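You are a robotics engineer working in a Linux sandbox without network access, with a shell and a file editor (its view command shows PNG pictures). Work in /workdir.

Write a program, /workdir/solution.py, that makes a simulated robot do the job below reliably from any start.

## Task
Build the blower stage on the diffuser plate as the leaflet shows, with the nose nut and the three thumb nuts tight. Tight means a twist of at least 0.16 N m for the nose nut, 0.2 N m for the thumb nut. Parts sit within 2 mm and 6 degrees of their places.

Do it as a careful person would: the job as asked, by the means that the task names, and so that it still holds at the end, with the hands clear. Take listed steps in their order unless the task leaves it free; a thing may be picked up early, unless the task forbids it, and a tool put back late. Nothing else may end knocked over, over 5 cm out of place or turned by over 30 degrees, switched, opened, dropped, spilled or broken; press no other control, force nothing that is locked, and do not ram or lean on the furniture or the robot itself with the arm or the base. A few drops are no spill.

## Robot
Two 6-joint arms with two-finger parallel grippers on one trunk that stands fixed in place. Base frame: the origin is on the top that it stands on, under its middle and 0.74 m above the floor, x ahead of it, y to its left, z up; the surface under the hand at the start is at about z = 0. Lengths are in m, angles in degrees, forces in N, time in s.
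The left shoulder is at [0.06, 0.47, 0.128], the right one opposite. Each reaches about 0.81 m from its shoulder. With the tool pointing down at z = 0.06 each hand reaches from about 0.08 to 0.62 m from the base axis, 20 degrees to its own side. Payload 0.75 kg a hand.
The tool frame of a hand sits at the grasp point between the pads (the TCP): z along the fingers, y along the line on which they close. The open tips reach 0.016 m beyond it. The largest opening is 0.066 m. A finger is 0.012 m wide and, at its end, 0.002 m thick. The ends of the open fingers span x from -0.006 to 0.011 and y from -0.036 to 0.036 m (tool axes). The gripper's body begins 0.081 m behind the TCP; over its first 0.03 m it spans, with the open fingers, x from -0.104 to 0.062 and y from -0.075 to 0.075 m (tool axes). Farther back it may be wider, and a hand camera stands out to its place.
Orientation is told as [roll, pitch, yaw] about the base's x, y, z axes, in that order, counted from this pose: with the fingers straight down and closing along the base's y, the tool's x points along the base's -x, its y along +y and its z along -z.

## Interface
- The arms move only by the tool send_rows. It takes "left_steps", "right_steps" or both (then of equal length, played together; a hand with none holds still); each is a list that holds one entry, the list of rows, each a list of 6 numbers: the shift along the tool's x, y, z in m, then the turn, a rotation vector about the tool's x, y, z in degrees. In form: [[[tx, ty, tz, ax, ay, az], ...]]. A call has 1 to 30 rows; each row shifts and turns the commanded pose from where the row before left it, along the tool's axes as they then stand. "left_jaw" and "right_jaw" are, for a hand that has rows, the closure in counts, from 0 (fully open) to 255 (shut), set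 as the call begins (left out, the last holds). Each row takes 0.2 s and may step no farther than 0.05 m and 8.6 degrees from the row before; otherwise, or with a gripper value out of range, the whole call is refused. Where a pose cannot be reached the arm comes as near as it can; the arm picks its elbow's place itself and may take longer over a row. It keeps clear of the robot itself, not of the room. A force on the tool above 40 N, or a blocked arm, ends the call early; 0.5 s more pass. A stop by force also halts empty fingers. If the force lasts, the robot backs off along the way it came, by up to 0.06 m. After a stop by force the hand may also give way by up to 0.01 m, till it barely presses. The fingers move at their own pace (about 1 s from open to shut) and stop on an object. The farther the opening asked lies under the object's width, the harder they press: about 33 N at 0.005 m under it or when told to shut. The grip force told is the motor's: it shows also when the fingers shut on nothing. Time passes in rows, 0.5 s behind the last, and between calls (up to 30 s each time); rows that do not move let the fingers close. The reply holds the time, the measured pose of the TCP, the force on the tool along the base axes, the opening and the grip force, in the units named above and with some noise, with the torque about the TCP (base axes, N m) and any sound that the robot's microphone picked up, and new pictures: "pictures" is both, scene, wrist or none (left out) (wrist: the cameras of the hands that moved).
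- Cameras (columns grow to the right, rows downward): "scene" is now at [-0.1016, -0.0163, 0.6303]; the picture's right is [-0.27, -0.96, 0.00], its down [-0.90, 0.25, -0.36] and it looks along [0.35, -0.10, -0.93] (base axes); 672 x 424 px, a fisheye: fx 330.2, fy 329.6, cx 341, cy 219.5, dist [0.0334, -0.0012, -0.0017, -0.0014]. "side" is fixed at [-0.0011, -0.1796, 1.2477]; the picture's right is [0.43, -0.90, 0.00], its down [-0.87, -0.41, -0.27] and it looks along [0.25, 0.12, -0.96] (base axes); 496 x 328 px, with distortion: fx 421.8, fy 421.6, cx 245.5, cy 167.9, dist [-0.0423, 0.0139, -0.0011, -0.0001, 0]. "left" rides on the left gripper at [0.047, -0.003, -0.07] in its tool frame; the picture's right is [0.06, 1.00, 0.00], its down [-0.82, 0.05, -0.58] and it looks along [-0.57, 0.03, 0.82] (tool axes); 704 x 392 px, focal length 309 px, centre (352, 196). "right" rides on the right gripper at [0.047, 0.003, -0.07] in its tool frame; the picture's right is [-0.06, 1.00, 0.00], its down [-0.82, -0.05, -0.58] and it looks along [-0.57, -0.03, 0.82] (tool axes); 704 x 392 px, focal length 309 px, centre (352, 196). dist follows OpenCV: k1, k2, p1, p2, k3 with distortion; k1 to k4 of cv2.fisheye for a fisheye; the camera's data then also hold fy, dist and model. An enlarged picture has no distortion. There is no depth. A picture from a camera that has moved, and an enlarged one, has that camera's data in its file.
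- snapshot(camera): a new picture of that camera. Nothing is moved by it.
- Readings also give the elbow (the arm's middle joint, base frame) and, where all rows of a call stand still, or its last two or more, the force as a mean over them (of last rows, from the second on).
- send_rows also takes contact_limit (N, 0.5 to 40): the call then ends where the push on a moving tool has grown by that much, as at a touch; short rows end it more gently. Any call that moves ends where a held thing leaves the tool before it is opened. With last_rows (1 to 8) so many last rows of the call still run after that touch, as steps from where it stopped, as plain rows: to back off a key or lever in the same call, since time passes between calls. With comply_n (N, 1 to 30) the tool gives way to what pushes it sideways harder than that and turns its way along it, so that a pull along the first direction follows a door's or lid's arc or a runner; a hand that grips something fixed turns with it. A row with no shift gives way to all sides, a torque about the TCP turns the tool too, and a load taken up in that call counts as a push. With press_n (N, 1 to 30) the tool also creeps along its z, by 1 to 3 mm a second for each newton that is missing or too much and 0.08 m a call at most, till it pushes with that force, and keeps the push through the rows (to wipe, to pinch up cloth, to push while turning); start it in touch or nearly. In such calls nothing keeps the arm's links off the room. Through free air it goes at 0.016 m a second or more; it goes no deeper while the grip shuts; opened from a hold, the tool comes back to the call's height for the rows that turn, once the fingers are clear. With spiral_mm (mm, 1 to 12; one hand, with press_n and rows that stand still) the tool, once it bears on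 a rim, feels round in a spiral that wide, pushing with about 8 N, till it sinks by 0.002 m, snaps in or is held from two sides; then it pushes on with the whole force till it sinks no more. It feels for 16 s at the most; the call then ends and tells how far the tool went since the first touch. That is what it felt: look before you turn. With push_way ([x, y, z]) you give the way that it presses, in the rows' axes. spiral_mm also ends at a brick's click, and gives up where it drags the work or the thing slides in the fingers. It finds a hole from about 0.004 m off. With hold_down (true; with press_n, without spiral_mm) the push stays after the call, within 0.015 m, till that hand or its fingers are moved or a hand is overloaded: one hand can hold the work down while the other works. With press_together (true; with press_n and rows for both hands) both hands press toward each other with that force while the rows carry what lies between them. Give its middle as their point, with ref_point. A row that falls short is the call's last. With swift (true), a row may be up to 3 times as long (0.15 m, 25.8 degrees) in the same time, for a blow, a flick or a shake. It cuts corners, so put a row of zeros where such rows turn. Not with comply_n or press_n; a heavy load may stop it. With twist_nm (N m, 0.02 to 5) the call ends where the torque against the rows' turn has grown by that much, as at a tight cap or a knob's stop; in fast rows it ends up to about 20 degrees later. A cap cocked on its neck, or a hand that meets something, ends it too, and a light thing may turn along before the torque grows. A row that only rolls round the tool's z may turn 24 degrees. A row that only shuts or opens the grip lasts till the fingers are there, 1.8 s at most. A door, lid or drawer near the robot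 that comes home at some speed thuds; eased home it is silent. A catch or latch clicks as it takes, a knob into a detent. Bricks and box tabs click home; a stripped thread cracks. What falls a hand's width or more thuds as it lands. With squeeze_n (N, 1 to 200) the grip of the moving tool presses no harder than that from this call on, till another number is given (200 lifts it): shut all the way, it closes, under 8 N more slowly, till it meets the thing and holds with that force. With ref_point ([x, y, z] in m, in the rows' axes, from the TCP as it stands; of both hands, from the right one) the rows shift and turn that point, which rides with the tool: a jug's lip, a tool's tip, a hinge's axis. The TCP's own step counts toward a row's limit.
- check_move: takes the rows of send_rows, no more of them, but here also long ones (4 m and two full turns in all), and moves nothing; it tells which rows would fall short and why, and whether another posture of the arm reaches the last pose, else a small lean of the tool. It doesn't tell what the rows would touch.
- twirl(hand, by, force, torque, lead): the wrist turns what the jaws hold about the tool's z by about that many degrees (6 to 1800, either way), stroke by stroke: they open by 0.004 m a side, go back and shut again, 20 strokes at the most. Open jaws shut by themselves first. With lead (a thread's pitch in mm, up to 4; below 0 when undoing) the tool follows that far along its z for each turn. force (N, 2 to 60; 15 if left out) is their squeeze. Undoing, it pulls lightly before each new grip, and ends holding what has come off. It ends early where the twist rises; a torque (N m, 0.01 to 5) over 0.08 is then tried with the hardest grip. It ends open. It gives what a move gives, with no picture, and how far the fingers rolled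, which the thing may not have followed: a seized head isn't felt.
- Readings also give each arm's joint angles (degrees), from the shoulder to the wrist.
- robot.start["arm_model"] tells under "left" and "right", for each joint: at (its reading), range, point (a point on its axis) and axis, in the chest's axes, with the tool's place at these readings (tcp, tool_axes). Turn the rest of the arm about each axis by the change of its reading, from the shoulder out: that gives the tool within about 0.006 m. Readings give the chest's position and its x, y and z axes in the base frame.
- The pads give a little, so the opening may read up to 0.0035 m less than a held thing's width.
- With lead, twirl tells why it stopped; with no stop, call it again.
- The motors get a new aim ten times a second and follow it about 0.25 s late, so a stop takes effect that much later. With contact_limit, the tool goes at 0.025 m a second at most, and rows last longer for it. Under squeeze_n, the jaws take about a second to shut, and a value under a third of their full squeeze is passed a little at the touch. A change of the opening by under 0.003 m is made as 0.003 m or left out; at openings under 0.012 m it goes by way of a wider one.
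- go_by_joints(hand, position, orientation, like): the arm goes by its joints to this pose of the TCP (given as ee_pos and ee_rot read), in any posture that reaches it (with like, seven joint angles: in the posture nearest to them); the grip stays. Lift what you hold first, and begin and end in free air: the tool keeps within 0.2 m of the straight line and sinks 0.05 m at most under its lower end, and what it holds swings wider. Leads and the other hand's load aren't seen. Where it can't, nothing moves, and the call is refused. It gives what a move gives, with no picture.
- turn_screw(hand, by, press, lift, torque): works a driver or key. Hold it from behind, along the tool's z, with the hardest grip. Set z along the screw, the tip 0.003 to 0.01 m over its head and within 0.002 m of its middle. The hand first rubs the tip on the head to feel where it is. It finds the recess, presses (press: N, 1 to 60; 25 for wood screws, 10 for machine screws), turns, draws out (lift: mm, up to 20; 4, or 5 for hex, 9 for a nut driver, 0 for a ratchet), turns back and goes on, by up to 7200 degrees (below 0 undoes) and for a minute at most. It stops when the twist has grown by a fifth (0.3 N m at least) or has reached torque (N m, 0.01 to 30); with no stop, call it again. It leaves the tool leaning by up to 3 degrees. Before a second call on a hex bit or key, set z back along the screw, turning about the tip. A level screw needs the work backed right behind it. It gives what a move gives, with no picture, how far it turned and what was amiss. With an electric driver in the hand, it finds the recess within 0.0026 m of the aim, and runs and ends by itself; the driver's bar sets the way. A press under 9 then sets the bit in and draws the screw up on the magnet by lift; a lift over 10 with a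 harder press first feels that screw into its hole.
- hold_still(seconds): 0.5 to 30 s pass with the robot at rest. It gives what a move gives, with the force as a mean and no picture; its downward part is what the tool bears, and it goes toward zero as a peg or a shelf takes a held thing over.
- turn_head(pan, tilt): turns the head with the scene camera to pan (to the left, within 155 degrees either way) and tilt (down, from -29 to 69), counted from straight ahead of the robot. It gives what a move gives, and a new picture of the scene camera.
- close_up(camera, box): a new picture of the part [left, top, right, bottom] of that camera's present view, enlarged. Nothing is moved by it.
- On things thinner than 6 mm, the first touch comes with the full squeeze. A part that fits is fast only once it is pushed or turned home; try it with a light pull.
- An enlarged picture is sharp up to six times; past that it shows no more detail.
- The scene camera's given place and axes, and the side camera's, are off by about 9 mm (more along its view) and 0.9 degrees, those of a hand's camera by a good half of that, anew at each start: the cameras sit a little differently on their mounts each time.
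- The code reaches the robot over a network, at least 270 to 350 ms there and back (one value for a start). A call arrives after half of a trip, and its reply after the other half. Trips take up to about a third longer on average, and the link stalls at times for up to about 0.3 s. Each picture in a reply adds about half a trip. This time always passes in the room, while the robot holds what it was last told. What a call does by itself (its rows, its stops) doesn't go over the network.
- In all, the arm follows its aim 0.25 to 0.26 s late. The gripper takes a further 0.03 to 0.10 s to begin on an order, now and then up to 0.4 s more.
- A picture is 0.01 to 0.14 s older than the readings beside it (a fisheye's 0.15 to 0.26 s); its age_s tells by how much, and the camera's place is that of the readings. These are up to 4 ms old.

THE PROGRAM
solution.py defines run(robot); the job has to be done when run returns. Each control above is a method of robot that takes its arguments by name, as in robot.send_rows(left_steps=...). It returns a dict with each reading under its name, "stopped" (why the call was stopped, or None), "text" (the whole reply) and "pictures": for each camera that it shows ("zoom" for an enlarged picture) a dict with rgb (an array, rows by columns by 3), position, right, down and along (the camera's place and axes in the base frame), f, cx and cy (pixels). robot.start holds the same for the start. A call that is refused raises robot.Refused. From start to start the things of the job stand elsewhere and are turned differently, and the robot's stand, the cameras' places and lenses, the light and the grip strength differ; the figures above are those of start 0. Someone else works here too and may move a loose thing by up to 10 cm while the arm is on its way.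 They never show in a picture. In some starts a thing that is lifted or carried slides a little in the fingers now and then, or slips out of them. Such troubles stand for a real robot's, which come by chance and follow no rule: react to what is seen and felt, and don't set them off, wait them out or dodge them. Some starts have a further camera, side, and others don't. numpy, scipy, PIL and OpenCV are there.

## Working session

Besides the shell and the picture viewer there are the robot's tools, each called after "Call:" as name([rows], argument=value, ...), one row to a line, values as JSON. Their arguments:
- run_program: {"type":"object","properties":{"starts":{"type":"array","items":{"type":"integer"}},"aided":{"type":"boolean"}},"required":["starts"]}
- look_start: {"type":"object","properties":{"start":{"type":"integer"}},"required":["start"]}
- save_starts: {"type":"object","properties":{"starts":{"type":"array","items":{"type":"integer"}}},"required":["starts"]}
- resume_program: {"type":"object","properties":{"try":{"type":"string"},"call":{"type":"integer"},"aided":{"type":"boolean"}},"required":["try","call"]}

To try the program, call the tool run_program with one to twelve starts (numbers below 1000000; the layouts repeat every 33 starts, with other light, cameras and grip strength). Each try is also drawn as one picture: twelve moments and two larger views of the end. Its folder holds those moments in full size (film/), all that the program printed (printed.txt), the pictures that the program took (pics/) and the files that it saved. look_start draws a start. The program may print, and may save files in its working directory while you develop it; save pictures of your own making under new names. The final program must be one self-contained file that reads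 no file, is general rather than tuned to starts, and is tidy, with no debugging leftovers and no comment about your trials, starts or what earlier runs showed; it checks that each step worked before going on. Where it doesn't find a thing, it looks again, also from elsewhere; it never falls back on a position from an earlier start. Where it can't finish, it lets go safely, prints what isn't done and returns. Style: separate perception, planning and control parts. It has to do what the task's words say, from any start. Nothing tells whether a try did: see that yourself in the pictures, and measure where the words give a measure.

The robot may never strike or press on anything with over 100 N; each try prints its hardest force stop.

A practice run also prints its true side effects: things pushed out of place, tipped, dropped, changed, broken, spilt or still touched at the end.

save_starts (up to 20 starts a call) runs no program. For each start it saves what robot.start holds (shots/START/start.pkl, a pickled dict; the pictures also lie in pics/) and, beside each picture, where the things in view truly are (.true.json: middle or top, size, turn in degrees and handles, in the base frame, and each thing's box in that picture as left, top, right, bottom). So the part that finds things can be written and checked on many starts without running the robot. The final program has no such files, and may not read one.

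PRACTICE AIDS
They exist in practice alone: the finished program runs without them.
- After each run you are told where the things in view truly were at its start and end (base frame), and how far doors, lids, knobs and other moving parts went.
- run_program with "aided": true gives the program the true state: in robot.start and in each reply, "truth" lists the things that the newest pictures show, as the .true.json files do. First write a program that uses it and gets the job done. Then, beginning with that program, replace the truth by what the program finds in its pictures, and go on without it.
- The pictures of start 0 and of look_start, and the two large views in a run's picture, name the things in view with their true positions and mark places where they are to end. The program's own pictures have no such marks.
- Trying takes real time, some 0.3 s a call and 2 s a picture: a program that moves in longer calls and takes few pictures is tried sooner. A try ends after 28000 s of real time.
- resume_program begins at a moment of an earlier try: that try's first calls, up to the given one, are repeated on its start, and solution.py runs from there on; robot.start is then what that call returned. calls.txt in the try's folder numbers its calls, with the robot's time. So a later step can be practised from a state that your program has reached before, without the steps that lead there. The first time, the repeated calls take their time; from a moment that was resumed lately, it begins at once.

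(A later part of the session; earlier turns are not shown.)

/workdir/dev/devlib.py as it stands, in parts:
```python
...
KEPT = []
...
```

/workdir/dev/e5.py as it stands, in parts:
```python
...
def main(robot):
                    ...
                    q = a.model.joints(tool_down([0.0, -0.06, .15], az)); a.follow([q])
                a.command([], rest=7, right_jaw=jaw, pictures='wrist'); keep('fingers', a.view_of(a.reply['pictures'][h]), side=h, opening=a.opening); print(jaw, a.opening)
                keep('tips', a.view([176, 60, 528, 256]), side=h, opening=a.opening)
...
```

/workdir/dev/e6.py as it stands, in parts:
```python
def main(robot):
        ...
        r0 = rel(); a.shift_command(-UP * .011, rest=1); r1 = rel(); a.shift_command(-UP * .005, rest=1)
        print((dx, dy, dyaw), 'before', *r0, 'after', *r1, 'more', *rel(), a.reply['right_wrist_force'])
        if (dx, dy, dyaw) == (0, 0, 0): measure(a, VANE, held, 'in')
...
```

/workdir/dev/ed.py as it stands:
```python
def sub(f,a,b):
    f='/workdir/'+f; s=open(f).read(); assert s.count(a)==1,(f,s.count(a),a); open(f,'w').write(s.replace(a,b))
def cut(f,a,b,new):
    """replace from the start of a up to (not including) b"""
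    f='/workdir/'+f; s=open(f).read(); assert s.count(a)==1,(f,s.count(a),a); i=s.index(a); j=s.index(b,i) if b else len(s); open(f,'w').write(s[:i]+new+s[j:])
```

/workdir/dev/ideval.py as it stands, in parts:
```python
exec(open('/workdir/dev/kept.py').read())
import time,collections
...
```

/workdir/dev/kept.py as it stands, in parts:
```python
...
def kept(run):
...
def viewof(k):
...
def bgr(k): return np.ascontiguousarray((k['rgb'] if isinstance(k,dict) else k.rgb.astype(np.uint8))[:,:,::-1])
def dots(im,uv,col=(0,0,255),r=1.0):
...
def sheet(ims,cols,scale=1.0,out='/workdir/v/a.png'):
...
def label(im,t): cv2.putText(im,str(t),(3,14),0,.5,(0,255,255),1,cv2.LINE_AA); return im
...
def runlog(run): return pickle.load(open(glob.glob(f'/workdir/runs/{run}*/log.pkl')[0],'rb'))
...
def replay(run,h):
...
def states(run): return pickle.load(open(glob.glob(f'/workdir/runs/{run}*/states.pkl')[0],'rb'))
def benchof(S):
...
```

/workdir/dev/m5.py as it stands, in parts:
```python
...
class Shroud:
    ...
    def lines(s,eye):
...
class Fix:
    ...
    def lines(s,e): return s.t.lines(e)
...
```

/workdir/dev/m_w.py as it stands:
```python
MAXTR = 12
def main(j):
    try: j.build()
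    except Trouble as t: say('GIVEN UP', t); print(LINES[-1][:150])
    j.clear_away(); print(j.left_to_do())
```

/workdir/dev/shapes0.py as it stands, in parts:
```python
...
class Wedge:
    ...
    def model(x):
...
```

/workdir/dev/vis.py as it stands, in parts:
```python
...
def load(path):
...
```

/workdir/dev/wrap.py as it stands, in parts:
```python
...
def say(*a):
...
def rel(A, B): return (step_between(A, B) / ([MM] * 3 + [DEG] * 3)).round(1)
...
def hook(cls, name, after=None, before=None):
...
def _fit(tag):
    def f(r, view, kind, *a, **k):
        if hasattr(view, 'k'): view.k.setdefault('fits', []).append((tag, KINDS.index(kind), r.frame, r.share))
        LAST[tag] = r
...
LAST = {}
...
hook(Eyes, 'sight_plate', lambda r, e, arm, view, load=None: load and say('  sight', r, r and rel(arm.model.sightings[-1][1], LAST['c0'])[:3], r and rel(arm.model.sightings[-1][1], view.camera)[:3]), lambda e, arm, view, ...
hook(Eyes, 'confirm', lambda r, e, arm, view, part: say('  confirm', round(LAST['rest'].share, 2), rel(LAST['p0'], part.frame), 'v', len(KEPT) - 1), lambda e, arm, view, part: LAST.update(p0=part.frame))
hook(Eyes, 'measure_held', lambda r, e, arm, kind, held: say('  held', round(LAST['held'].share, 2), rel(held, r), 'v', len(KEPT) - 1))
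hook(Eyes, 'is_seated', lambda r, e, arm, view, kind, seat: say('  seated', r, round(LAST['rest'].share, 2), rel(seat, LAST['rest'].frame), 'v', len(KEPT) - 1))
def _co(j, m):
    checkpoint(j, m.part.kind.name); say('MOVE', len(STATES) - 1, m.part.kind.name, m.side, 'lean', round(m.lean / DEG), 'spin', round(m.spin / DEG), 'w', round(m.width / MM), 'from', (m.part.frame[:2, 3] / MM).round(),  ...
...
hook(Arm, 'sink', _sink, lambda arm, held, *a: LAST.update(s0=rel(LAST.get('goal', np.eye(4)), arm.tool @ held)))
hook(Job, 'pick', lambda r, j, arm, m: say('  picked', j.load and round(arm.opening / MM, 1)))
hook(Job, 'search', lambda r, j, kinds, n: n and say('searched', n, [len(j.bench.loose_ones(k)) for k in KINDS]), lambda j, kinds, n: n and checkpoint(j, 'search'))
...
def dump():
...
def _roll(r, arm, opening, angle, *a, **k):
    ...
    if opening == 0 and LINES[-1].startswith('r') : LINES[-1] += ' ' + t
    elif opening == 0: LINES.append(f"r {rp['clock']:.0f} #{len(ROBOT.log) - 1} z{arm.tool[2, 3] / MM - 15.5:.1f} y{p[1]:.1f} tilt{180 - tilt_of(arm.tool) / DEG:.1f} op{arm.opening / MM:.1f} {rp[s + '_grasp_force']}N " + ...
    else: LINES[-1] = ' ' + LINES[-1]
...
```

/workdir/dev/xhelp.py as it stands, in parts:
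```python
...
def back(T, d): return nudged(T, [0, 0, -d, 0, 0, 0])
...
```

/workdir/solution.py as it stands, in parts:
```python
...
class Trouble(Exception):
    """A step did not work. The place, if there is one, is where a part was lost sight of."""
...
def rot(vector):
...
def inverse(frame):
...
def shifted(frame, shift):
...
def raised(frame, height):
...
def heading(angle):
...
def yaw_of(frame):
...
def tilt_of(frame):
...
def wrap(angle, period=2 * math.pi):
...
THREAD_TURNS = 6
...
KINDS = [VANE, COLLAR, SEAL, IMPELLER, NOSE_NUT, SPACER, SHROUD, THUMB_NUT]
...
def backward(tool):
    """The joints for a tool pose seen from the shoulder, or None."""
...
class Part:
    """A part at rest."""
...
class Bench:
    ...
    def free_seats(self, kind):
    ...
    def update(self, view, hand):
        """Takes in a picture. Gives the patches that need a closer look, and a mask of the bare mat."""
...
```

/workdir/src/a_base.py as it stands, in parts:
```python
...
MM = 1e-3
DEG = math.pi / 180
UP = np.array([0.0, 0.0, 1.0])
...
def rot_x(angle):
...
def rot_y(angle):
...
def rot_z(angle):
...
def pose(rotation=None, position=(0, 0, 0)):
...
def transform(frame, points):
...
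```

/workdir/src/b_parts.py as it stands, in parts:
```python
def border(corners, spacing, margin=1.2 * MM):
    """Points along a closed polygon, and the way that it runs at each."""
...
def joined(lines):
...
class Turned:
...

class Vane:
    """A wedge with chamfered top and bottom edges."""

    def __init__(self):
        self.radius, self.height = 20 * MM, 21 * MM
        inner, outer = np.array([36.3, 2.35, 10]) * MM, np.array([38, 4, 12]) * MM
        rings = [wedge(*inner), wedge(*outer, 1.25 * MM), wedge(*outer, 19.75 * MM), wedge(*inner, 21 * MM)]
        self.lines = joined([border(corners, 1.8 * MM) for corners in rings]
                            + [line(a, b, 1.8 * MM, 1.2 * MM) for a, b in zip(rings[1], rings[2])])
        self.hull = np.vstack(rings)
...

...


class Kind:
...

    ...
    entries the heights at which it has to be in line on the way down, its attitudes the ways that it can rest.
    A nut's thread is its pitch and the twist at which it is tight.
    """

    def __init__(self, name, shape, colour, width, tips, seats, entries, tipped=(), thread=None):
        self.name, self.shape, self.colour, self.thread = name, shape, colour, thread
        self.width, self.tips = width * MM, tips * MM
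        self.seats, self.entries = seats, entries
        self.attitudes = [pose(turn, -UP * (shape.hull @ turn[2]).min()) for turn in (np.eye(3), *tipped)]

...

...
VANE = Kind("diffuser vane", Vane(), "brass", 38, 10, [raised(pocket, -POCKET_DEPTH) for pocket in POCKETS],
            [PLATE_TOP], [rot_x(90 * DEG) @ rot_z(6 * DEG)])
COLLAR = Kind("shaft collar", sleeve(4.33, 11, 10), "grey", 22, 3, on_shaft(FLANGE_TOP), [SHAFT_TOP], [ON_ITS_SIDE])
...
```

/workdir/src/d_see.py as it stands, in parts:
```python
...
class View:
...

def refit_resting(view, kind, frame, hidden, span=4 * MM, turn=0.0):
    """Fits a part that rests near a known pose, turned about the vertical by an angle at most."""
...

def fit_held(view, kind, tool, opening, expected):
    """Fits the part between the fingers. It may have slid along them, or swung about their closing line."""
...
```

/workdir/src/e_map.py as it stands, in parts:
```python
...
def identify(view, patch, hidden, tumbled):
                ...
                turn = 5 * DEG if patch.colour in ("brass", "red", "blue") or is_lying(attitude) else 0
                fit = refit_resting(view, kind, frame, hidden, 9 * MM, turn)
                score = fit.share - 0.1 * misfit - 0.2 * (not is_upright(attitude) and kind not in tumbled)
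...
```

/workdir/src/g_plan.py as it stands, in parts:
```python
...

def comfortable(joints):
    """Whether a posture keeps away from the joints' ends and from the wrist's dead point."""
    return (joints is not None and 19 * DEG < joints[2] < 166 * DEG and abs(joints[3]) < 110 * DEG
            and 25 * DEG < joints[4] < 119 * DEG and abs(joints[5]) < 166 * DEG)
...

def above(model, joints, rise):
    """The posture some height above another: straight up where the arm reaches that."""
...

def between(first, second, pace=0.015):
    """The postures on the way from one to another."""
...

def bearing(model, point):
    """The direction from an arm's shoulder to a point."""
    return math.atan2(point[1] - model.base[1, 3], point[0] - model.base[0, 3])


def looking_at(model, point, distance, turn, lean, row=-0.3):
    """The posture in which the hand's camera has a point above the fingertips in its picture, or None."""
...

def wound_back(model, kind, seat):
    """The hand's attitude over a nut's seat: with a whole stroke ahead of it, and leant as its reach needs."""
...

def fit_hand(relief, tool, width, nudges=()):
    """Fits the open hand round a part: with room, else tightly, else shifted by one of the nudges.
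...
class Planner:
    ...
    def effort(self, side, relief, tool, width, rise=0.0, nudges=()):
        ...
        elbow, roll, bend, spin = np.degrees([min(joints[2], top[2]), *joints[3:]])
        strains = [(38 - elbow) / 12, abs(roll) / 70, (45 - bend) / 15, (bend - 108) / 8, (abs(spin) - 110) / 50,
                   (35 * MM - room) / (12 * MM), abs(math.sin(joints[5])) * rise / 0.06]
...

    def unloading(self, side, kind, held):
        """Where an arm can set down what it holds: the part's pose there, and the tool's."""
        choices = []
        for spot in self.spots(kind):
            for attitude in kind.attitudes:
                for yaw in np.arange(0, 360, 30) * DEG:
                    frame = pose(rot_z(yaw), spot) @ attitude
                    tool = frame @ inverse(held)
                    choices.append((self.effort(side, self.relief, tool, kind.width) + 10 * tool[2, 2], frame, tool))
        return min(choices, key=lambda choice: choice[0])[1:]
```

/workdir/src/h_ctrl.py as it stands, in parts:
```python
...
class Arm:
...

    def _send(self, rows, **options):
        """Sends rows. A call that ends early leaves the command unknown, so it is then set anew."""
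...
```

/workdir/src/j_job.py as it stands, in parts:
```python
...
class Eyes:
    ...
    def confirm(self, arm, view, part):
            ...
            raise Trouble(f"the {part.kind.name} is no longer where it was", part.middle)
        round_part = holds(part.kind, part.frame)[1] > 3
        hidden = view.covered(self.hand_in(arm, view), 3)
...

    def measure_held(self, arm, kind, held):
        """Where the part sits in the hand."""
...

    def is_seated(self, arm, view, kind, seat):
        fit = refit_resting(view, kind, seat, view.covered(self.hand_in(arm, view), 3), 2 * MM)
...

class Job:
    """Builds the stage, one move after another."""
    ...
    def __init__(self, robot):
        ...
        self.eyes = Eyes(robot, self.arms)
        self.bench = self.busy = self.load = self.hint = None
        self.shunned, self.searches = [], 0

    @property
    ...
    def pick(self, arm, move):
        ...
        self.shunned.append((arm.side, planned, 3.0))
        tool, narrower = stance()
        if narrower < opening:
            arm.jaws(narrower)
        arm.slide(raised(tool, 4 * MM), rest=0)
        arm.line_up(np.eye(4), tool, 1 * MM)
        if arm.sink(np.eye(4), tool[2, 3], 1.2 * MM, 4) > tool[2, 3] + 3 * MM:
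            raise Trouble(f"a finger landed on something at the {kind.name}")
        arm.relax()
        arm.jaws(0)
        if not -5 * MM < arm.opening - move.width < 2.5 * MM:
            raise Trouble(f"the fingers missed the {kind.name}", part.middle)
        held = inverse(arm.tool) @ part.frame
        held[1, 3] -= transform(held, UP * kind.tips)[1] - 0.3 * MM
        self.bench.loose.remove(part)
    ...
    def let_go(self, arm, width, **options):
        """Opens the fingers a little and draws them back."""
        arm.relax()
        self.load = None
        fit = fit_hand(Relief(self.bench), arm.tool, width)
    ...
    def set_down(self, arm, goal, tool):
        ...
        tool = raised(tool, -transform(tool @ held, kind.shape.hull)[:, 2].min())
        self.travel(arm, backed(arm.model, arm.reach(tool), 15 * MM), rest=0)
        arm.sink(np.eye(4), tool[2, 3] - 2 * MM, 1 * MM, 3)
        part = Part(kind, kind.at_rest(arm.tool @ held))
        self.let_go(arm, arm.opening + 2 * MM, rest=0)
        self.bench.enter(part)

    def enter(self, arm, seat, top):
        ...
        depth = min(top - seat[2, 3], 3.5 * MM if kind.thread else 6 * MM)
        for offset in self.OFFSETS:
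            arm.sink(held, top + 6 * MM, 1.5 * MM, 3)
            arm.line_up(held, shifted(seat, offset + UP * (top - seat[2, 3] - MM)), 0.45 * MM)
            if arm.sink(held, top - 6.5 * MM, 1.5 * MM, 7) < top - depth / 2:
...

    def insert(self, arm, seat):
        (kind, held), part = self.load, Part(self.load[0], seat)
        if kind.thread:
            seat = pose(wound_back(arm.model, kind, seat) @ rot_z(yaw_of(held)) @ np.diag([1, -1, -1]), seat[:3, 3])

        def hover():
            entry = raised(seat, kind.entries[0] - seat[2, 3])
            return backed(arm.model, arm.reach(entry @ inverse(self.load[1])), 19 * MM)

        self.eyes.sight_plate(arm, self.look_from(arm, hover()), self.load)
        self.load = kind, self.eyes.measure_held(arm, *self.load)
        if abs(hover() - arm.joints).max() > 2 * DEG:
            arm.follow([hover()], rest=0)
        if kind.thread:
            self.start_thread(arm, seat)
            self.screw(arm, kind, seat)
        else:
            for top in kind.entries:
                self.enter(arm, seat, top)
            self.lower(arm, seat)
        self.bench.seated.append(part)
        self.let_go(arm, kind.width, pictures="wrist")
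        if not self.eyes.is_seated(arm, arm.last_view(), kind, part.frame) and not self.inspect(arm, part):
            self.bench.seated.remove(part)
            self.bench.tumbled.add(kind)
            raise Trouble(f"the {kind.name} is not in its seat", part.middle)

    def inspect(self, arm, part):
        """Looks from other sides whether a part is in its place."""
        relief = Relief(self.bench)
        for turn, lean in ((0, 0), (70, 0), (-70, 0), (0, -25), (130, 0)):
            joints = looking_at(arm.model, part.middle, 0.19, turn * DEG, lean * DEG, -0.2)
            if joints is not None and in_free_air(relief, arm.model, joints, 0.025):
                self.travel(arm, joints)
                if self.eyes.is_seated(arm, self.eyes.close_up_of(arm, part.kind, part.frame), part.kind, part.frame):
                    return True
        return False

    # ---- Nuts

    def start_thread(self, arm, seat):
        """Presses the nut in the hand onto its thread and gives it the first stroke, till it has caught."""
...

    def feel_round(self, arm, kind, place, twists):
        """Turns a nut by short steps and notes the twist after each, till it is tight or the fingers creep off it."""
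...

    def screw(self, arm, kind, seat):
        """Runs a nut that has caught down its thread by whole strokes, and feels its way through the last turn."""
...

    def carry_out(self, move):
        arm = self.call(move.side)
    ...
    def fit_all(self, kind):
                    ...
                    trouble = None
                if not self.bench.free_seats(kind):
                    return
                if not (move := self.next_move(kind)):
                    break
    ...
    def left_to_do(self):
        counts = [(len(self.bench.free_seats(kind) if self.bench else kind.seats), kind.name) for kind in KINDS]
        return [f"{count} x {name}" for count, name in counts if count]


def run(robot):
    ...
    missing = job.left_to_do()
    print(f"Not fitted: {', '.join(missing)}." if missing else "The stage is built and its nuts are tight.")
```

View /workdir/v/a.png

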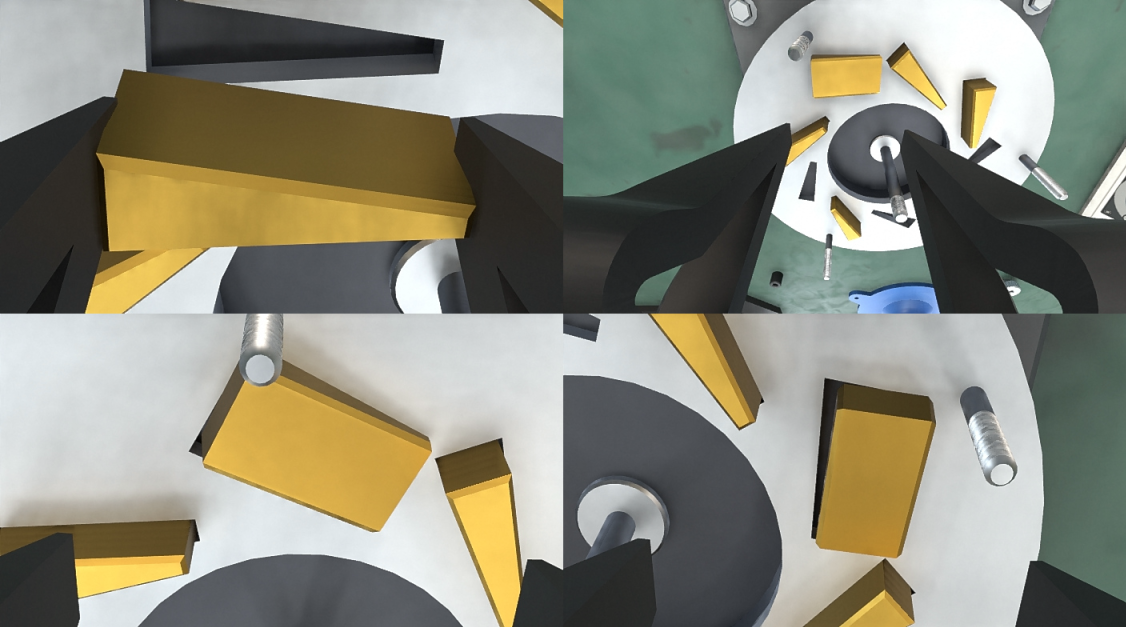

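```bash
cd /workdir && cat > /tmp/u.py <<'E'
exec(open('/workdir/dev/kept.py').read())
import re
out=[]
for s in range(33,45):
    run=f'032_start{s}'; K=None
    for l in open(f'/workdir/runs/{run}/lines.txt'):
        if 'MOVE' in l: vane='vane' in l; to=np.array(re.search(r'to \[(.*?)\]',l)[1].split(),float)/1000
        if ' seated ' in l and vane:
            K=K or kept(run); i=int(l.split()[-1]); k=K[i]; v=viewof(k); seat=min(VANE.seats,key=lambda f:np.linalg.norm(f[:3,3]-to))
            hid=v.covered(fingers(k['tool'],k['opening']),3)
            f=refit_resting(v,VANE,seat,hid,2*MM)
            alt=[]
            for end in (-1,1):
                for ang in (5,9):
                    T=seat@pose(rot_y(end*ang*DEG),[end*.019,0,0])@pose(None,[-end*.019,0,0])
                    alt.append(refit_resting(v,VANE,T,hid,2*MM).share)
            out.append((round(f.share,2),round(max(alt),2),s,i,l.split()[3]))
out.sort(); print(len(out),out[:14]); print(sorted(out,key=lambda o:o[0]-o[1])[:12])
pickle.dump(out,open('/tmp/o.pkl','wb'))
S=states('032_start39'); B,M=benchof(S[-1][1]); L=runlog('032_start39')
for i,t,n,qc,q,r in replay('032_start39','right'):
    if 822<i<836: print(i,t,n,np.degrees(qc).round(1),np.degrees(q-qc).round(1),(M['right'].tool(q)[:3,3]*1000).round(0),r['right_wrist_force'],L[i][1].get('right_jaw'),(r['stopped'] or '')[:20])
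print(np.array(L[829][1]['right_steps'][0][:8]))
E
python3 /tmp/u.py
```

```text
109 [(np.float64(0.1), np.float64(0.13), 43, 57, 'False'), (np.float64(0.18), np.float64(0.22), 43, 56, 'False'), (np.float64(0.43), np.float64(0.34), 43, 58, 'True'), (np.float64(0.49), np.float64(0.66), 39, 54, 'True'), (np.float64(0.52), np.float64(0.64), 33, 41, 'True'), (np.float64(0.55), np.float64(0.54), 34, 58, 'True'), (np.float64(0.55), np.float64(0.61), 37, 63, 'True'), (np.float64(0.55), np.float64(0.66), 40, 47, 'True'), (np.float64(0.56), np.float64(0.54), 35, 66, 'True'), (np.float64(0.56), np.float64(0.6), 34, 83, 'True'), (np.float64(0.56), np.float64(0.84), 33, 80, 'True'), (np.float64(0.57), np.float64(0.6), 44, 53, 'True'), (np.float64(0.59), np.float64(0.6), 35, 51, 'True'), (np.float64(0.59), np.float64(0.6), 40, 55, 'True')]
[(np.float64(0.56), np.float64(0.84), 33, 80, 'True'), (np.float64(0.49), np.float64(0.66), 39, 54, 'True'), (np.float64(0.52), np.float64(0.64), 33, 41, 'True'), (np.float64(0.55), np.float64(0.66), 40, 47, 'True'), (np.float64(0.69), np.float64(0.79), 34, 75, 'True'), (np.float64(0.66), np.float64(0.74), 35, 42, 'True'), (np.float64(0.68), np.float64(0.75), 42, 61, 'True'), (np.float64(0.55), np.float64(0.61), 37, 63, 'True'), (np.float64(0.63), np.float64(0.69), 33, 68, 'True'), (np.float64(0.67), np.float64(0.73), 40, 51, 'True'), (np.float64(0.86), np.float64(0.91), 40, 71, 'True'), (np.float64(0.89), np.float64(0.93), 36, 59, 'True')]
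823 1348.6 4 [ 85.5  57.   32.2 -10.8  85.2  55.9] [ 0.1  0.6 -0.1  0.2  0.  -0. ] [-172.  231.   44.] [0.8, 2.8, 2.5] None 
824 1349.6 1 [ 85.7  56.1  31.7 -10.6  85.2  55.9] [-0.   2.  -0.6  0.1  0.7  0. ] [-173.  232.   46.] [0.0, -12.7, -1.6] None 
825 1351.5 1 [ 85.7  56.1  31.7 -10.6  85.2  55.9] [-0.   1.4  0.4 -0.  -0.2  0.1] [-172.  232.   46.] [0.6, 15.6, 6.7] 255 
826 1352.8 2 [ 85.7  58.1  24.6 -10.4  90.7  54.8] [-0.   0.4  1.8  0.1 -0.7 -0.1] [-173.  232.   66.] [-0.9, -15.2, -4.7] None 
827 1354.3 25 [ 52.4  10.8  91.5   7.6  67.  -40.5] [ 33.2  47.1 -60.9 -17.7  21.4  95.5] [-174.  225.   48.] [-1.8, -12.9, -3.9] None stopped in row 4 (ri
830 1357.7 1 [ 85.6  56.3  30.2 -10.   88.2  55. ] [-0.   1.5  0.6  0.1 -0.1 -0. ] [-175.  225.   48.] [-1.3, -8.1, -4.0] 255 
831 1358.9 2 [ 85.6  58.9  22.3 -10.   94.4  53.8] [ 0.  -0.3  3.4  0.3 -1.7  0.5] [-175.  225.   68.] [-1.4, -17.6, -5.2] None 
832 1360.5 16 [81.7 48.2 47.2  1.3 72.3 -8.9] [  3.8   9.7 -19.6 -11.1  19.5  62.6] [-175.  223.   65.] [-2.0, -17.6, -5.7] None stopped in row 4 (ri
835 1363.8 1 [85.6 56.4 26.8 -9.7 92.  53.7] [0.  1.7 0.3 0.1 0.1 0.1] [-176.  223.   64.] [0.5, 3.8, -2.1] 255 Traceback (most recent call last):
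  File "/tmp/u.py", line 23, in <module>
    print(np.array(L[829][1]['right_steps'][0][:8]))
                   ~~~~~~~~~^^^^^^^^^^^^^^^
KeyError: 'right_steps'
```

```bash
cd /workdir && cat > /tmp/u.py <<'E'
exec(open('/workdir/dev/kept.py').read())
import re
ims=[]
for s,i in ((33,80),(39,54),(33,41),(40,47),(34,75),(35,42),(42,61),(37,63),(33,68),(34,58),(35,66),(40,71)):
    run=f'032_start{s}'; K=kept(run); k=K[i]; v=viewof(k); f=k['fits'][-1][2]; seat=min(VANE.seats,key=lambda a:np.linalg.norm(a[:3,3]-f[:3,3]))
    p=v.project(seat[:3,3]+[0,0,.012]); sc=v.pixels_per_mm(seat[:3,3]); h=28*sc; A=np.array([[150/h,0,150-p[0]*150/h],[0,150/h,110-p[1]*150/h]])
    im=cv2.warpAffine(bgr(v),A,(300,220),flags=cv2.INTER_CUBIC); dots(im,v.project(transform(seat,VANE.shape.hull[-4:]))@A[:,:2].T+A[:,2],(0,0,255),1.5)
    L=runlog(run); c=k['call']; sd=k['side']; dz=[round((L[j][2][sd+'_ee_pos'][2]-L[c-3][2][sd+'_ee_pos'][2])*1000,1) for j in (c-2,c-1)]
    ims.append(label(im,f'{s}/{i} rise {dz}'))
sheet(ims,4,1)
E
python3 /tmp/u.py
```

```text
(no output)
```

View /workdir/v/a.png

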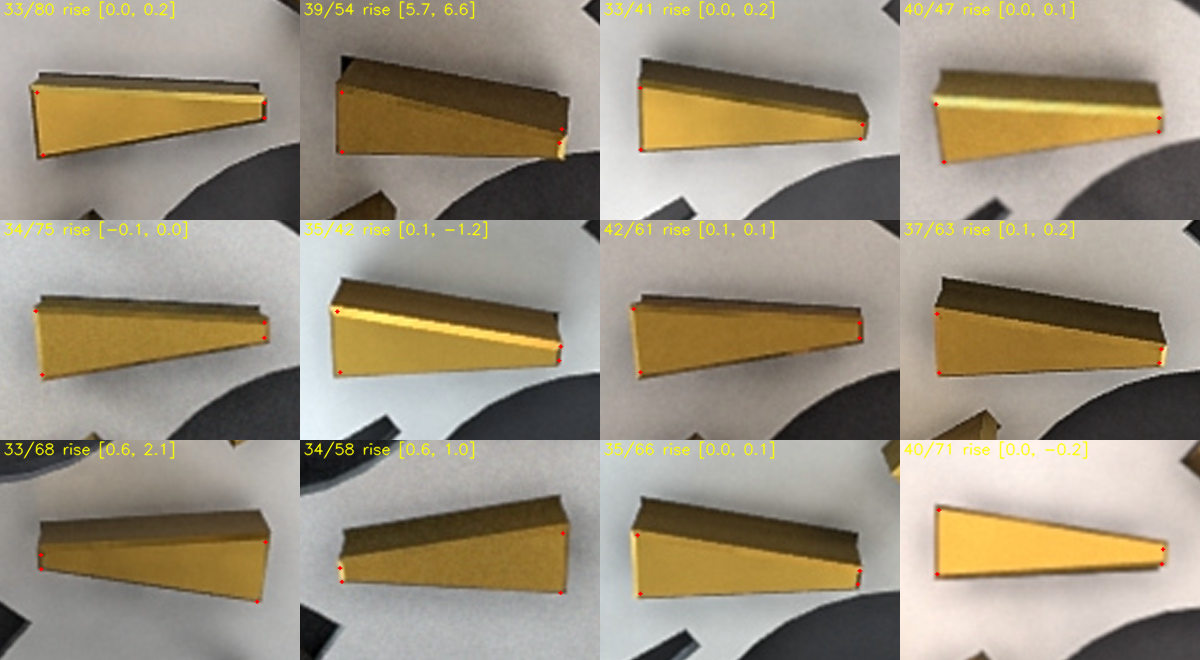

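```bash
cd /workdir && python3 - <<'E'
exec(open('dev/ed.py').read())
cut('src/b_parts.py','class Vane:','        self.lines = joined([border(corners, 1.8','''class Vane:
    """A wedge with chamfered top and bottom edges. Of one that is sunk in its pocket, only the upper part shows."""

    def __init__(self, sunk=False):
        self.radius, self.height = 20 * MM, 21 * MM
        inner, outer = np.array([36.3, 2.35, 10]) * MM, np.array([38, 4, 12]) * MM
        rings = [wedge(*outer, POCKET_DEPTH)] if sunk else [wedge(*inner), wedge(*outer, 1.25 * MM)]
        rings += [wedge(*outer, 19.75 * MM), wedge(*inner, 21 * MM)]
''')
sub('src/b_parts.py','for a, b in zip(rings[1], rings[2])])','for a, b in zip(rings[-3], rings[-2])])')
sub('src/b_parts.py','''    A nut's thread is its pitch and the twist at which it is tight.
''','''    A nut's thread is its pitch and the twist at which it is tight. Showing is what is seen of it in its seat.
''')
sub('src/b_parts.py','tipped=(), thread=None):','tipped=(), thread=None, showing=None):')
sub('src/b_parts.py','''        self.seats, self.entries = seats, entries
''','''        self.seats, self.entries, self.showing = seats, entries, showing or shape
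''')
sub('src/b_parts.py','[rot_x(90 * DEG) @ rot_z(6 * DEG)])','[rot_x(90 * DEG) @ rot_z(6 * DEG)], showing=Vane(sunk=True))')
cut('src/d_see.py','def refit_resting(','def fit_held(','''def refit_resting(view, shape, frame, hidden, span=4 * MM, turn=0.0):
    """Fits a shape that rests near a known pose, turned about the vertical by an angle at most."""
    tries = [slide_over(view, shape, swivelled(shape, frame, angle), np.eye(3)[:2], span, hidden)
             for angle in np.linspace(-turn, turn, 1 + 2 * math.ceil(turn / (60 * MM / shape.radius * DEG)))]
    spread = [5 * MM, 5 * MM, 0.7 * MM, 0.3 * DEG, 0.3 * DEG, 10 * DEG]
    fits = [fit_shape(view, shape, start, pose(None, start[:3, 3]), spread, hidden)
            for _, start in sorted(tries, key=lambda entry: -entry[0])[:2]]
    return max(fits, key=lambda fit: fit.share)


''')
sub('src/d_see.py','def refit_resting(','''def swivelled(shape, frame, angle):
    """A shape's pose after a turn about the vertical through its middle."""
    middle = transform(frame, UP * shape.height / 2)
    return pose(rot_z(angle), middle) @ pose(None, -middle) @ frame


def refit_resting(''')
sub('src/e_map.py','refit_resting(view, kind, frame,','refit_resting(view, kind.shape, frame,')
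E
cat > /tmp/u.py <<'E'
exec(open('/workdir/dev/kept.py').read())
import re
out=[]
for s in range(33,45):
    run=f'032_start{s}'; K=None
    for l in open(f'/workdir/runs/{run}/lines.txt'):
        if 'MOVE' in l: vane='vane' in l; to=np.array(re.search(r'to \[(.*?)\]',l)[1].split(),float)/1000
        if ' seated ' in l and vane:
            K=K or kept(run); i=int(l.split()[-1]); k=K[i]; v=viewof(k); seat=min(VANE.seats,key=lambda f:np.linalg.norm(f[:3,3]-to))
            hid=v.covered(fingers(k['tool'],k['opening']),3)
            c0=v.camera; ok=fit_camera(v,4.5,fingers(k['tool'],k['opening'])+[transform(f,VANE.shape.hull) for f in VANE.seats]) is not None
            f=refit_resting(v,VANE.showing,seat,hid,1*MM)
            top=VANE.shape.hull[-4:]; d=np.linalg.norm(v.project(transform(f.frame,top))-v.project(transform(seat,top)),axis=1).max()/v.pixels_per_mm(seat[:3,3])
            g=fit_shape(v,VANE.showing,f.frame,seat,[1*MM,1*MM,3*MM,5*DEG,8*DEG,2*DEG],hid,seat)
            out.append((round(float(f.share),2),round(float(d),1),round(float(g.share),2),round(float((transform(g.frame,top)-transform(seat,top))[:,2].max()*1000),1),s,i,ok))
out.sort(); print(len(out),np.median([o[0] for o in out]),out[:10]); print(sorted(out,key=lambda o:-o[1])[:8]); print(sorted(out,key=lambda o:-o[3])[:8])
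E
python3 /tmp/u.py
```

```text
109 0.8 [(0.09, 1.6, 0.11, 1.6, 43, 57, False), (0.2, 1.2, 0.21, -0.3, 43, 56, True), (0.38, 0.7, 0.41, 0.7, 39, 54, True), (0.42, 0.8, 0.35, 0.3, 43, 58, False), (0.54, 0.3, 0.66, 0.3, 34, 58, True), (0.57, 0.5, 0.57, 0.5, 35, 66, True), (0.58, 0.5, 0.69, -0.1, 40, 55, True), (0.59, 0.8, 0.72, 0.9, 38, 58, True), (0.6, 0.1, 0.76, 0.1, 35, 61, True), (0.6, 0.4, 0.71, -0.1, 37, 63, True)]
[(0.09, 1.6, 0.11, 1.6, 43, 57, False), (0.65, 1.4, 0.77, 1.8, 34, 54, True), (0.2, 1.2, 0.21, -0.3, 43, 56, True), (0.66, 1.0, 0.78, 1.3, 40, 51, True), (0.66, 0.9, 0.83, 0.0, 40, 86, True), (0.71, 0.9, 0.62, 0.7, 33, 80, True), (0.42, 0.8, 0.35, 0.3, 43, 58, False), (0.59, 0.8, 0.72, 0.9, 38, 58, True)]
[(0.87, 0.7, 0.92, 2.2, 40, 71, True), (0.65, 1.4, 0.77, 1.8, 34, 54, True), (0.09, 1.6, 0.11, 1.6, 43, 57, False), (0.76, 0.8, 0.77, 1.5, 39, 65, True), (0.62, 0.6, 0.65, 1.4, 41, 71, True), (0.66, 1.0, 0.78, 1.3, 40, 51, True), (0.6, 0.5, 0.74, 1.0, 44, 53, True), (0.65, 0.5, 0.75, 1.0, 41, 83, True)]
```

```bash
cd /workdir && python3 - <<'E'
exec(open('dev/ed.py').read())
# ---- planning
cut('src/g_plan.py','def above(','def between(','''def moved(model, joints, shift):
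    """The posture in which the tool is shifted upward. It leans outward as far as keeps the arm from stretching."""
    tool = shifted(model.tool(joints), shift)
    outward = heading(bearing(model, tool[:3, 3]) - 90 * DEG)
    for lean in np.arange(0, 40) * DEG:
        found = model.joints(pose(rot(outward * lean) @ tool[:3, :3], tool[:3, 3]))
        if comfortable(found) and found[2] > min(joints[2] - DEG, 36 * DEG):
            return found
    return backed(model, joints, shift[2])


def above(model, joints, rise):
    return moved(model, joints, UP * rise) if rise > 0 else joints


def withdrawn(model, joints, distance):
    """The posture from which the tool comes along its fingers to another."""
    return moved(model, joints, -model.tool(joints)[:3, 2] * distance)


''')
cut('src/g_plan.py','def bearing(','def looking_at(','')
sub('src/g_plan.py','def comfortable(joints):','''def bearing(model, point):
    """The direction from an arm's shoulder to a point."""
    return math.atan2(point[1] - model.base[1, 3], point[0] - model.base[0, 3])


def comfortable(joints):''')
sub('src/g_plan.py','19 * DEG < joints[2] < 166','21 * DEG < joints[2] < 166')
sub('src/g_plan.py','[(38 - elbow) / 12,','[(46 - elbow) / 12,')
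cut('src/g_plan.py','def wound_back(','def fit_hand(','''def stance_at(model, kind, place):
    """The tool pose that holds a nut at a place: with a whole stroke ahead of it, and leant as its reach needs."""
    top, choices = pose(None, [*place[:2], kind.entries[0] + 3 * MM]), []
    for lean in np.arange(0, -9, -0.5):
        joints = model.joints(grasp(kind, top, bearing(model, place), lean * DEG))
        if comfortable(joints) and joints[2] > 24 * DEG:
            choices.append(((lean / 3) ** 2 + (max(0, 42 - joints[2] / DEG) / 10) ** 2, np.r_[joints[:5], -STROKE]))
    if not choices:
        raise Trouble(f"the {kind.name}'s seat is out of reach")
    attitude = model.tool(min(choices, key=lambda choice: choice[0])[1])[:3, :3]
    return pose(attitude, place - attitude @ coaxial(kind)[:3, 3])


def coaxial(kind):
    """How a nut sits in a hand that is in line with it."""
    return inverse(grasp(kind, np.eye(4), 0, 0))


''')
cut('src/g_plan.py','    def unloading(',None,'''    def unloading(self, side, kind, held):
        """Where an arm can set down what it holds: the part's pose there, and the tool's."""
        choices = []
        for spot in self.spots(kind):
            for attitude in kind.attitudes:
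                for yaw in np.arange(0, 360, 30) * DEG:
                    frame = pose(rot_z(yaw), spot) @ attitude
                    tool = frame @ inverse(held)
                    if self.models[side].joints(tool) is not None:
                        effort = self.effort(side, self.relief, raised(tool, 5 * MM), kind.width)
                        choices.append((min(effort, 100) + 10 * tool[2, 2], frame, tool))
        if not choices:
            raise Trouble(f"no place was found to set the {kind.name} down")
        return min(choices, key=lambda choice: choice[0])[1:]
''')
# ---- arm
sub('src/h_ctrl.py','''    def _send(self''','''    def affirm(self):
        """Sets the command anew to what it is meant to be, since it drifts in long moves."""
        self.anchor(backward(self.aim))

    def _send(self''')
# ---- job
J='src/j_job.py'
cut(J,'''        round_part = holds''','''    def measure_held''','''        shape, round_part = part.kind.shape, holds(part.kind, part.frame)[1] > 3
        hidden = view.covered(self.hand_in(arm, view), 3)
        fit = max((refit_resting(view, shape, part.frame, hidden, span, 0 if round_part else 8 * DEG)
                   for span in (5 * MM, 13 * MM)), key=lambda fit: fit.share)
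        if holds(part.kind, part.frame)[1] == 1:
            other = refit_resting(view, shape, swivelled(shape, part.frame, math.pi), hidden, 9 * MM, 8 * DEG)
            if other.share > max(0.4, fit.share + 0.1):
                part.frame = other.frame
                raise Trouble(f"the {part.kind.name} points the other way")
        if fit.share < 0.3:
            self.bench.loose.remove(part)
            raise Trouble(f"the {part.kind.name} was not made out from close by", part.middle)
        part.frame = pose(part.frame[:3, :3], fit.frame[:3, 3]) if round_part else fit.frame

''')
cut(J,'''    def is_seated''','''class Job:''','''    def look_at_seat(self, arm, view, part):
        """How clearly a part shows in its place, as a share of its edges."""
        fit = refit_resting(view, part.kind.showing, part.frame, view.covered(self.hand_in(arm, view), 3), 2 * MM)
        return fit.share * (np.linalg.norm(fit.frame[:3, 3] - part.frame[:3, 3]) < 2.5 * MM)


''')
cut(J,'''        tool, narrower = stance()''','''        arm.jaws(0)
        if not -5''','''        tool, narrower = stance()
        arm.affirm()
        if narrower < opening:
            arm.jaws(narrower)
        for _ in range(3):
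            arm.slide(raised(tool, 4 * MM), rest=0)
            arm.line_up(np.eye(4), tool, 1 * MM)
            miss = arm.sink(np.eye(4), tool[2, 3], 1.2 * MM, 4) - tool[2, 3]
            if miss > 3 * MM:
                raise Trouble(f"a finger landed on something at the {kind.name}")
            if miss > -2.5 * MM:
                break
''')
sub(J,'''        """Opens the fingers a little and draws them back."""
        arm.relax()
''','''        """Opens the fingers a little, with the arm at rest, and draws them back."""
''')
sub(J,'''15 * MM), rest=0)
        arm.sink(np.eye(4), tool[2, 3] - 2''','''15 * MM), rest=0)
        arm.affirm()
        arm.sink(np.eye(4), tool[2, 3] - 2''')
sub(J,'''        for offset in self.OFFSETS:
''','''        for offset in self.OFFSETS:
            arm.affirm()
''')
cut(J,'''    def insert(''','''    # ---- Nuts''','''    def insert(self, arm, seat):
        (kind, held), part = self.load, Part(self.load[0], seat)
        if kind.thread:
            attitude = stance_at(arm.model, kind, seat[:3, 3])[:3, :3]
            seat = pose(attitude @ rot_z(yaw_of(held)) @ np.diag([1, -1, -1]), seat[:3, 3])

        def hover():
            entry = raised(seat, kind.entries[0] - seat[2, 3])
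            return backed(arm.model, arm.reach(entry @ inverse(self.load[1])), 19 * MM)

        self.eyes.sight_plate(arm, self.look_from(arm, hover()), self.load)
        self.load = kind, self.eyes.measure_held(arm, *self.load)
        if abs(hover() - arm.joints).max() > 2 * DEG:
            arm.follow([hover()], rest=0)
        if kind.thread:
            self.start_thread(arm, seat, part)
            self.screw(arm)
        else:
            for top in kind.entries:
                self.enter(arm, seat, top)
            self.lower(arm, seat)
            self.bench.seated.append(part)
            self.leave(arm, part)

    def leave(self, arm, part):
        """Lets go of a part and checks that it stays in its seat. One that stands crooked there is to be taken again."""
        self.let_go(arm, part.kind.width, pictures="wrist")
        enough = 0.48 if part.kind is VANE else 0.25
        share = self.eyes.look_at_seat(arm, arm.last_view(), part)
        if share < enough:
            share = max(share, self.inspect(arm, part, enough))
        if share < enough:
            self.bench.seated.remove(part)
            self.bench.tumbled.add(part.kind)
            if share > 0.3:
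                self.bench.enter(Part(part.kind, raised(part.frame, 2 * MM)))
            raise Trouble(f"the {part.kind.name} is not in its seat", part.middle)

    def inspect(self, arm, part, enough):
        """Looks at a part's place from other sides, till the part shows well enough. Tells how well it did."""
        relief, share = Relief(self.bench), 0
        for turn, lean in ((0, 0), (70, 0), (-70, 0), (0, -25), (130, 0)):
            joints = looking_at(arm.model, part.middle, 0.19, turn * DEG, lean * DEG, -0.2)
            if share < enough and joints is not None and in_free_air(relief, arm.model, joints, 0.025):
                self.travel(arm, joints)
                view = self.eyes.close_up_of(arm, part.kind, part.frame)
                share = max(share, self.eyes.look_at_seat(arm, view, part))
        return share

''')
cut(J,'''    def start_thread(''','''    def feel_round(''','''    def start_thread(self, arm, seat, nut):
        """Presses the nut in the hand onto its thread and gives it the first stroke, till it has caught."""
        kind = nut.kind
        for _ in range(4):
            self.enter(arm, seat, kind.entries[0])
            arm.sink(self.load[1], seat[2, 3] + THREAD_TURNS * kind.thread[0] - 4 * MM, 0, 5)
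            load, self.load = self.load, None
            self.slack, self.turns = nut, THREAD_TURNS - STROKE / math.pi
            self.bench.seated.append(nut)
            arm.roll(0, STROKE)
            if arm.holds_fast():
                return
            self.bench.seated.remove(nut)
            self.load, self.slack = load, None
            arm.roll(0, -STROKE)
            arm.follow([backed(arm.model, arm.joints, kind.entries[0] + 14 * MM - (arm.tool @ self.load[1])[2, 3])])
            self.load = kind, self.eyes.measure_held(arm, *self.load)
        raise Trouble(f"the {kind.name} did not catch its thread")

    def on_thread(self):
        """The nut that is not tight yet, where it stands now."""
        return Part(self.slack.kind, raised(self.slack.frame, self.turns * self.slack.kind.thread[0]))

    def regrip(self, arm, kind, place):
        """Opens the fingers, winds the hand back, and brings it round a nut with its axis on the nut's."""
        stance, held = stance_at(arm.model, kind, place), coaxial(kind)

        def astray():
            return (arm.tool @ held)[2, 3] < place[2] - 2.5 * MM or arm.tool[:3, 2] @ stance[:3, 2] < math.cos(2.5 * DEG)

        arm.roll(kind.width + 9 * MM, -STROKE)
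        for _ in range(3):
            if astray():
                arm.follow([above(arm.model, arm.joints, 10 * MM), backed(arm.model, arm.reach(stance), 8 * MM)], rest=0)
                arm.affirm()
            arm.sink(held, place[2], 1.2 * MM, 3)
            frame = arm.tool @ held
            arm.line_up(held, pose(frame[:3, :3], [*place[:2], frame[2, 3]]), 0.6 * MM)
            if not astray() and (arm.tool @ held)[2, 3] < place[2] + 3 * MM:
                return

''')
cut(J,'''    def screw(''','''    def carry_out(''','''    def screw(self, arm):
        """Runs the nut that has caught down its thread by whole strokes, and feels its way through the last turn."""
        nut, kind, twists = self.slack, self.slack.kind, []
        for _ in range(12):
            place = self.on_thread().frame[:3, 3]
            self.regrip(arm, kind, place)
            if self.turns > STROKE / math.pi + 0.5:
                self.turns -= STROKE / math.pi
                arm.roll(0, STROKE)
            else:
                self.feel_round(arm, kind, place, twists)
                self.turns = max(0, self.turns - (arm.joints[5] + STROKE) / (2 * math.pi))
            if abs(arm.opening - kind.width) > 4 * MM:
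                raise Trouble(f"the fingers came off the {kind.name}")
            if is_tight(kind, twists):
                self.slack = None
                return self.leave(arm, nut)
        raise Trouble(f"the {kind.name} did not get tight")

    def screw_on(self, arm):
        """Goes back to the nut that is not tight yet, if it is still on its thread."""
        nut = self.on_thread()
        if self.inspect(arm, nut, 0.25) < 0.25:
            self.bench.seated.remove(self.slack)
            self.bench.tumbled.add(nut.kind)
            self.slack = None
            raise Trouble(f"the {nut.kind.name} has come off its thread", nut.middle)
        stance = arm.reach(stance_at(arm.model, nut.kind, nut.frame[:3, 3]))
        arm.jaws(nut.kind.width + 12 * MM)
        self.travel(arm, backed(arm.model, stance, 8 * MM), rest=0)
        arm.affirm()
        self.screw(arm)

    # ---- The course of the work

''')
sub(J,'''            self.let_go(arm, arm.opening + 2 * MM, rest=0)

    def next_move''','''            self.let_go(arm, max(arm.opening, self.slack.kind.width if self.slack else 0) + 2 * MM, rest=0)

    def next_move''')
sub(J,'''                if not self.bench.free_seats(kind):
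                    return
''','''                if self.slack:
                    self.screw_on(self.arms[self.busy])
                if not self.bench.free_seats(kind):
                    return
''')
sub(J,'''        self.bench = self.busy = self.load = self.hint = None
        self.shunned, self.searches = [], 0
''','''        self.bench = self.busy = self.load = self.hint = self.slack = None
        self.shunned, self.searches, self.turns = [], 0, 0
''')
sub(J,'''        return [f"{count} x {name}" for count, name in counts if count]
''','''        return ([f"fit {count} x {name}" for count, name in counts if count]
                + ([f"tighten the last {self.slack.kind.name}"] if self.slack else []))
''')
sub(J,'''f"Not fitted: {''','''f"Still to be done: {''')
# dev wrappers
sub('dev/wrap.py',"""        if hasattr(view, 'k'): view.k.setdefault('fits', []).append((tag, KINDS.index(kind), r.frame, r.share))""","""        if hasattr(view, 'k'): view.k.setdefault('fits', []).append((tag, [i for i, x in enumerate(KINDS) if kind in (x, x.shape, x.showing)][0], r.frame, r.share))""")
cut('dev/wrap.py',"hook(Eyes, 'is_seated'","def _co(","""hook(Eyes, 'look_at_seat', lambda r, e, arm, view, part: say('  seated', round(r, 2), rel(part.frame, LAST['rest'].frame), 'v', len(KEPT) - 1))
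hook(Job, 'regrip', None, lambda j, arm, kind, place: LAST.update(goal=pose(None, place)))
""")
sub('dev/wrap.py',"say('  confirm', round(LAST['rest'].share, 2),","say('  confirm', [round(float(f[3]), 2) for f in view.k['fits'][-3:]],")
sub('dev/wrap.py',"say('  picked', j.load and round(arm.opening / MM, 1))","say('  picked', j.load and round(arm.opening / MM, 1), j.load and round(j.load[1][2, 3] / MM - 15.5, 1), 'elbow', round(arm.joints[2] / DEG))")
sub('dev/wrap.py',"tilt{180 - tilt_of(arm.tool) / DEG:.1f}","tilt{180 - tilt_of(arm.tool) / DEG:.1f} el{arm.joints[2] / DEG:.0f}")
E
grep -n "wound_back\|is_seated\|relax()" src/*.py; ./build.sh dev/devlib.py dev/wrap.py dev/m_w.py; python3 -m pyflakes solution.py 2>/dev/null | head; sed -n 1,40p dev/plancheck.py
```

```text
src/h_ctrl.py:194:        self.relax()
src/h_ctrl.py:199:        self.relax()
exec(open('/workdir/dev/kept.py').read())
import json,time
PL=pickle.load(open('/workdir/dev/plates.pkl','rb'))
def layout(s):
    P=np.r_[np.round(np.array(PL[s][0])[:2],2),0]; base=pose(None,-P); T={}
    for f in glob.glob(f'/workdir/shots/{s}/pics/*.true.json'):
        d=json.load(open(f)); d=d['things'] if isinstance(d,dict) else d
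        for t in d: T[tuple(t['centre'])]=t
    B=Bench(base,box((-388,460),(-650,650),(0,))[[0,1,3,2]],pickle.load(open('/workdir/dev/leaflets.pkl','rb'))[s])
    for t in T.values():
        k=[k for k in KINDS if t['name'].endswith(k.name)]
        if not k: continue
        k=k[0]; c=(np.array(t['centre'])-P)*[1,1,0]; yaw=t.get('yaw',0)*DEG+(90*DEG if k is SHROUD else 0)
        B.loose.append(Part(k,pose(rot_z(yaw),c)@k.attitudes[k is NOSE_NUT]))
    M={h:ArmModel(h,base@pose(None,[.06,.47 if h=='left' else -.47,.128])) for h in('left','right')}
    return B,M,P
if __name__=='__main__':
  for s in map(int,sys.argv[1:]):
    B,M,P=layout(s); out=[]; t0=time.time(); rng=np.random.default_rng(s)
    for k,n,y in((NOSE_NUT,1,1),(THUMB_NUT,3,-1)):
        while len(B.loose_ones(k))<n:
            c=np.array([rng.uniform(.05,.5),y*rng.uniform(0,.55),0])-P
            if Relief(B).height(c+circle(.025,0,8),2).max()==0: B.loose.append(Part(k,pose(rot_z(rng.uniform(0,6.3)),c)@k.attitudes[k is NOSE_NUT]))
    for k in KINDS:
        o=[]
        for n in range(30):
            if not B.free_seats(k) or not B.loose_ones(k): break
            m=Planner(B,M,[]).plan(k)
            if m is None: o.append('NONE'); break
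            o.append(f"{m.side[0]}{m.lean/DEG:.0f}{'w' if m.width!=k.width else ''}{'' if m.seats else '>'}:{m.cost:.0f}")
            B.loose.remove(m.part); (B.seated if m.seats else B.loose).append(Part(k,m.goal))
        out.append(k.name.split()[-1][:4]+' '+' '.join(o))
    print(s,P[:2],round(time.time()-t0),' | '.join(out),flush=True)
```

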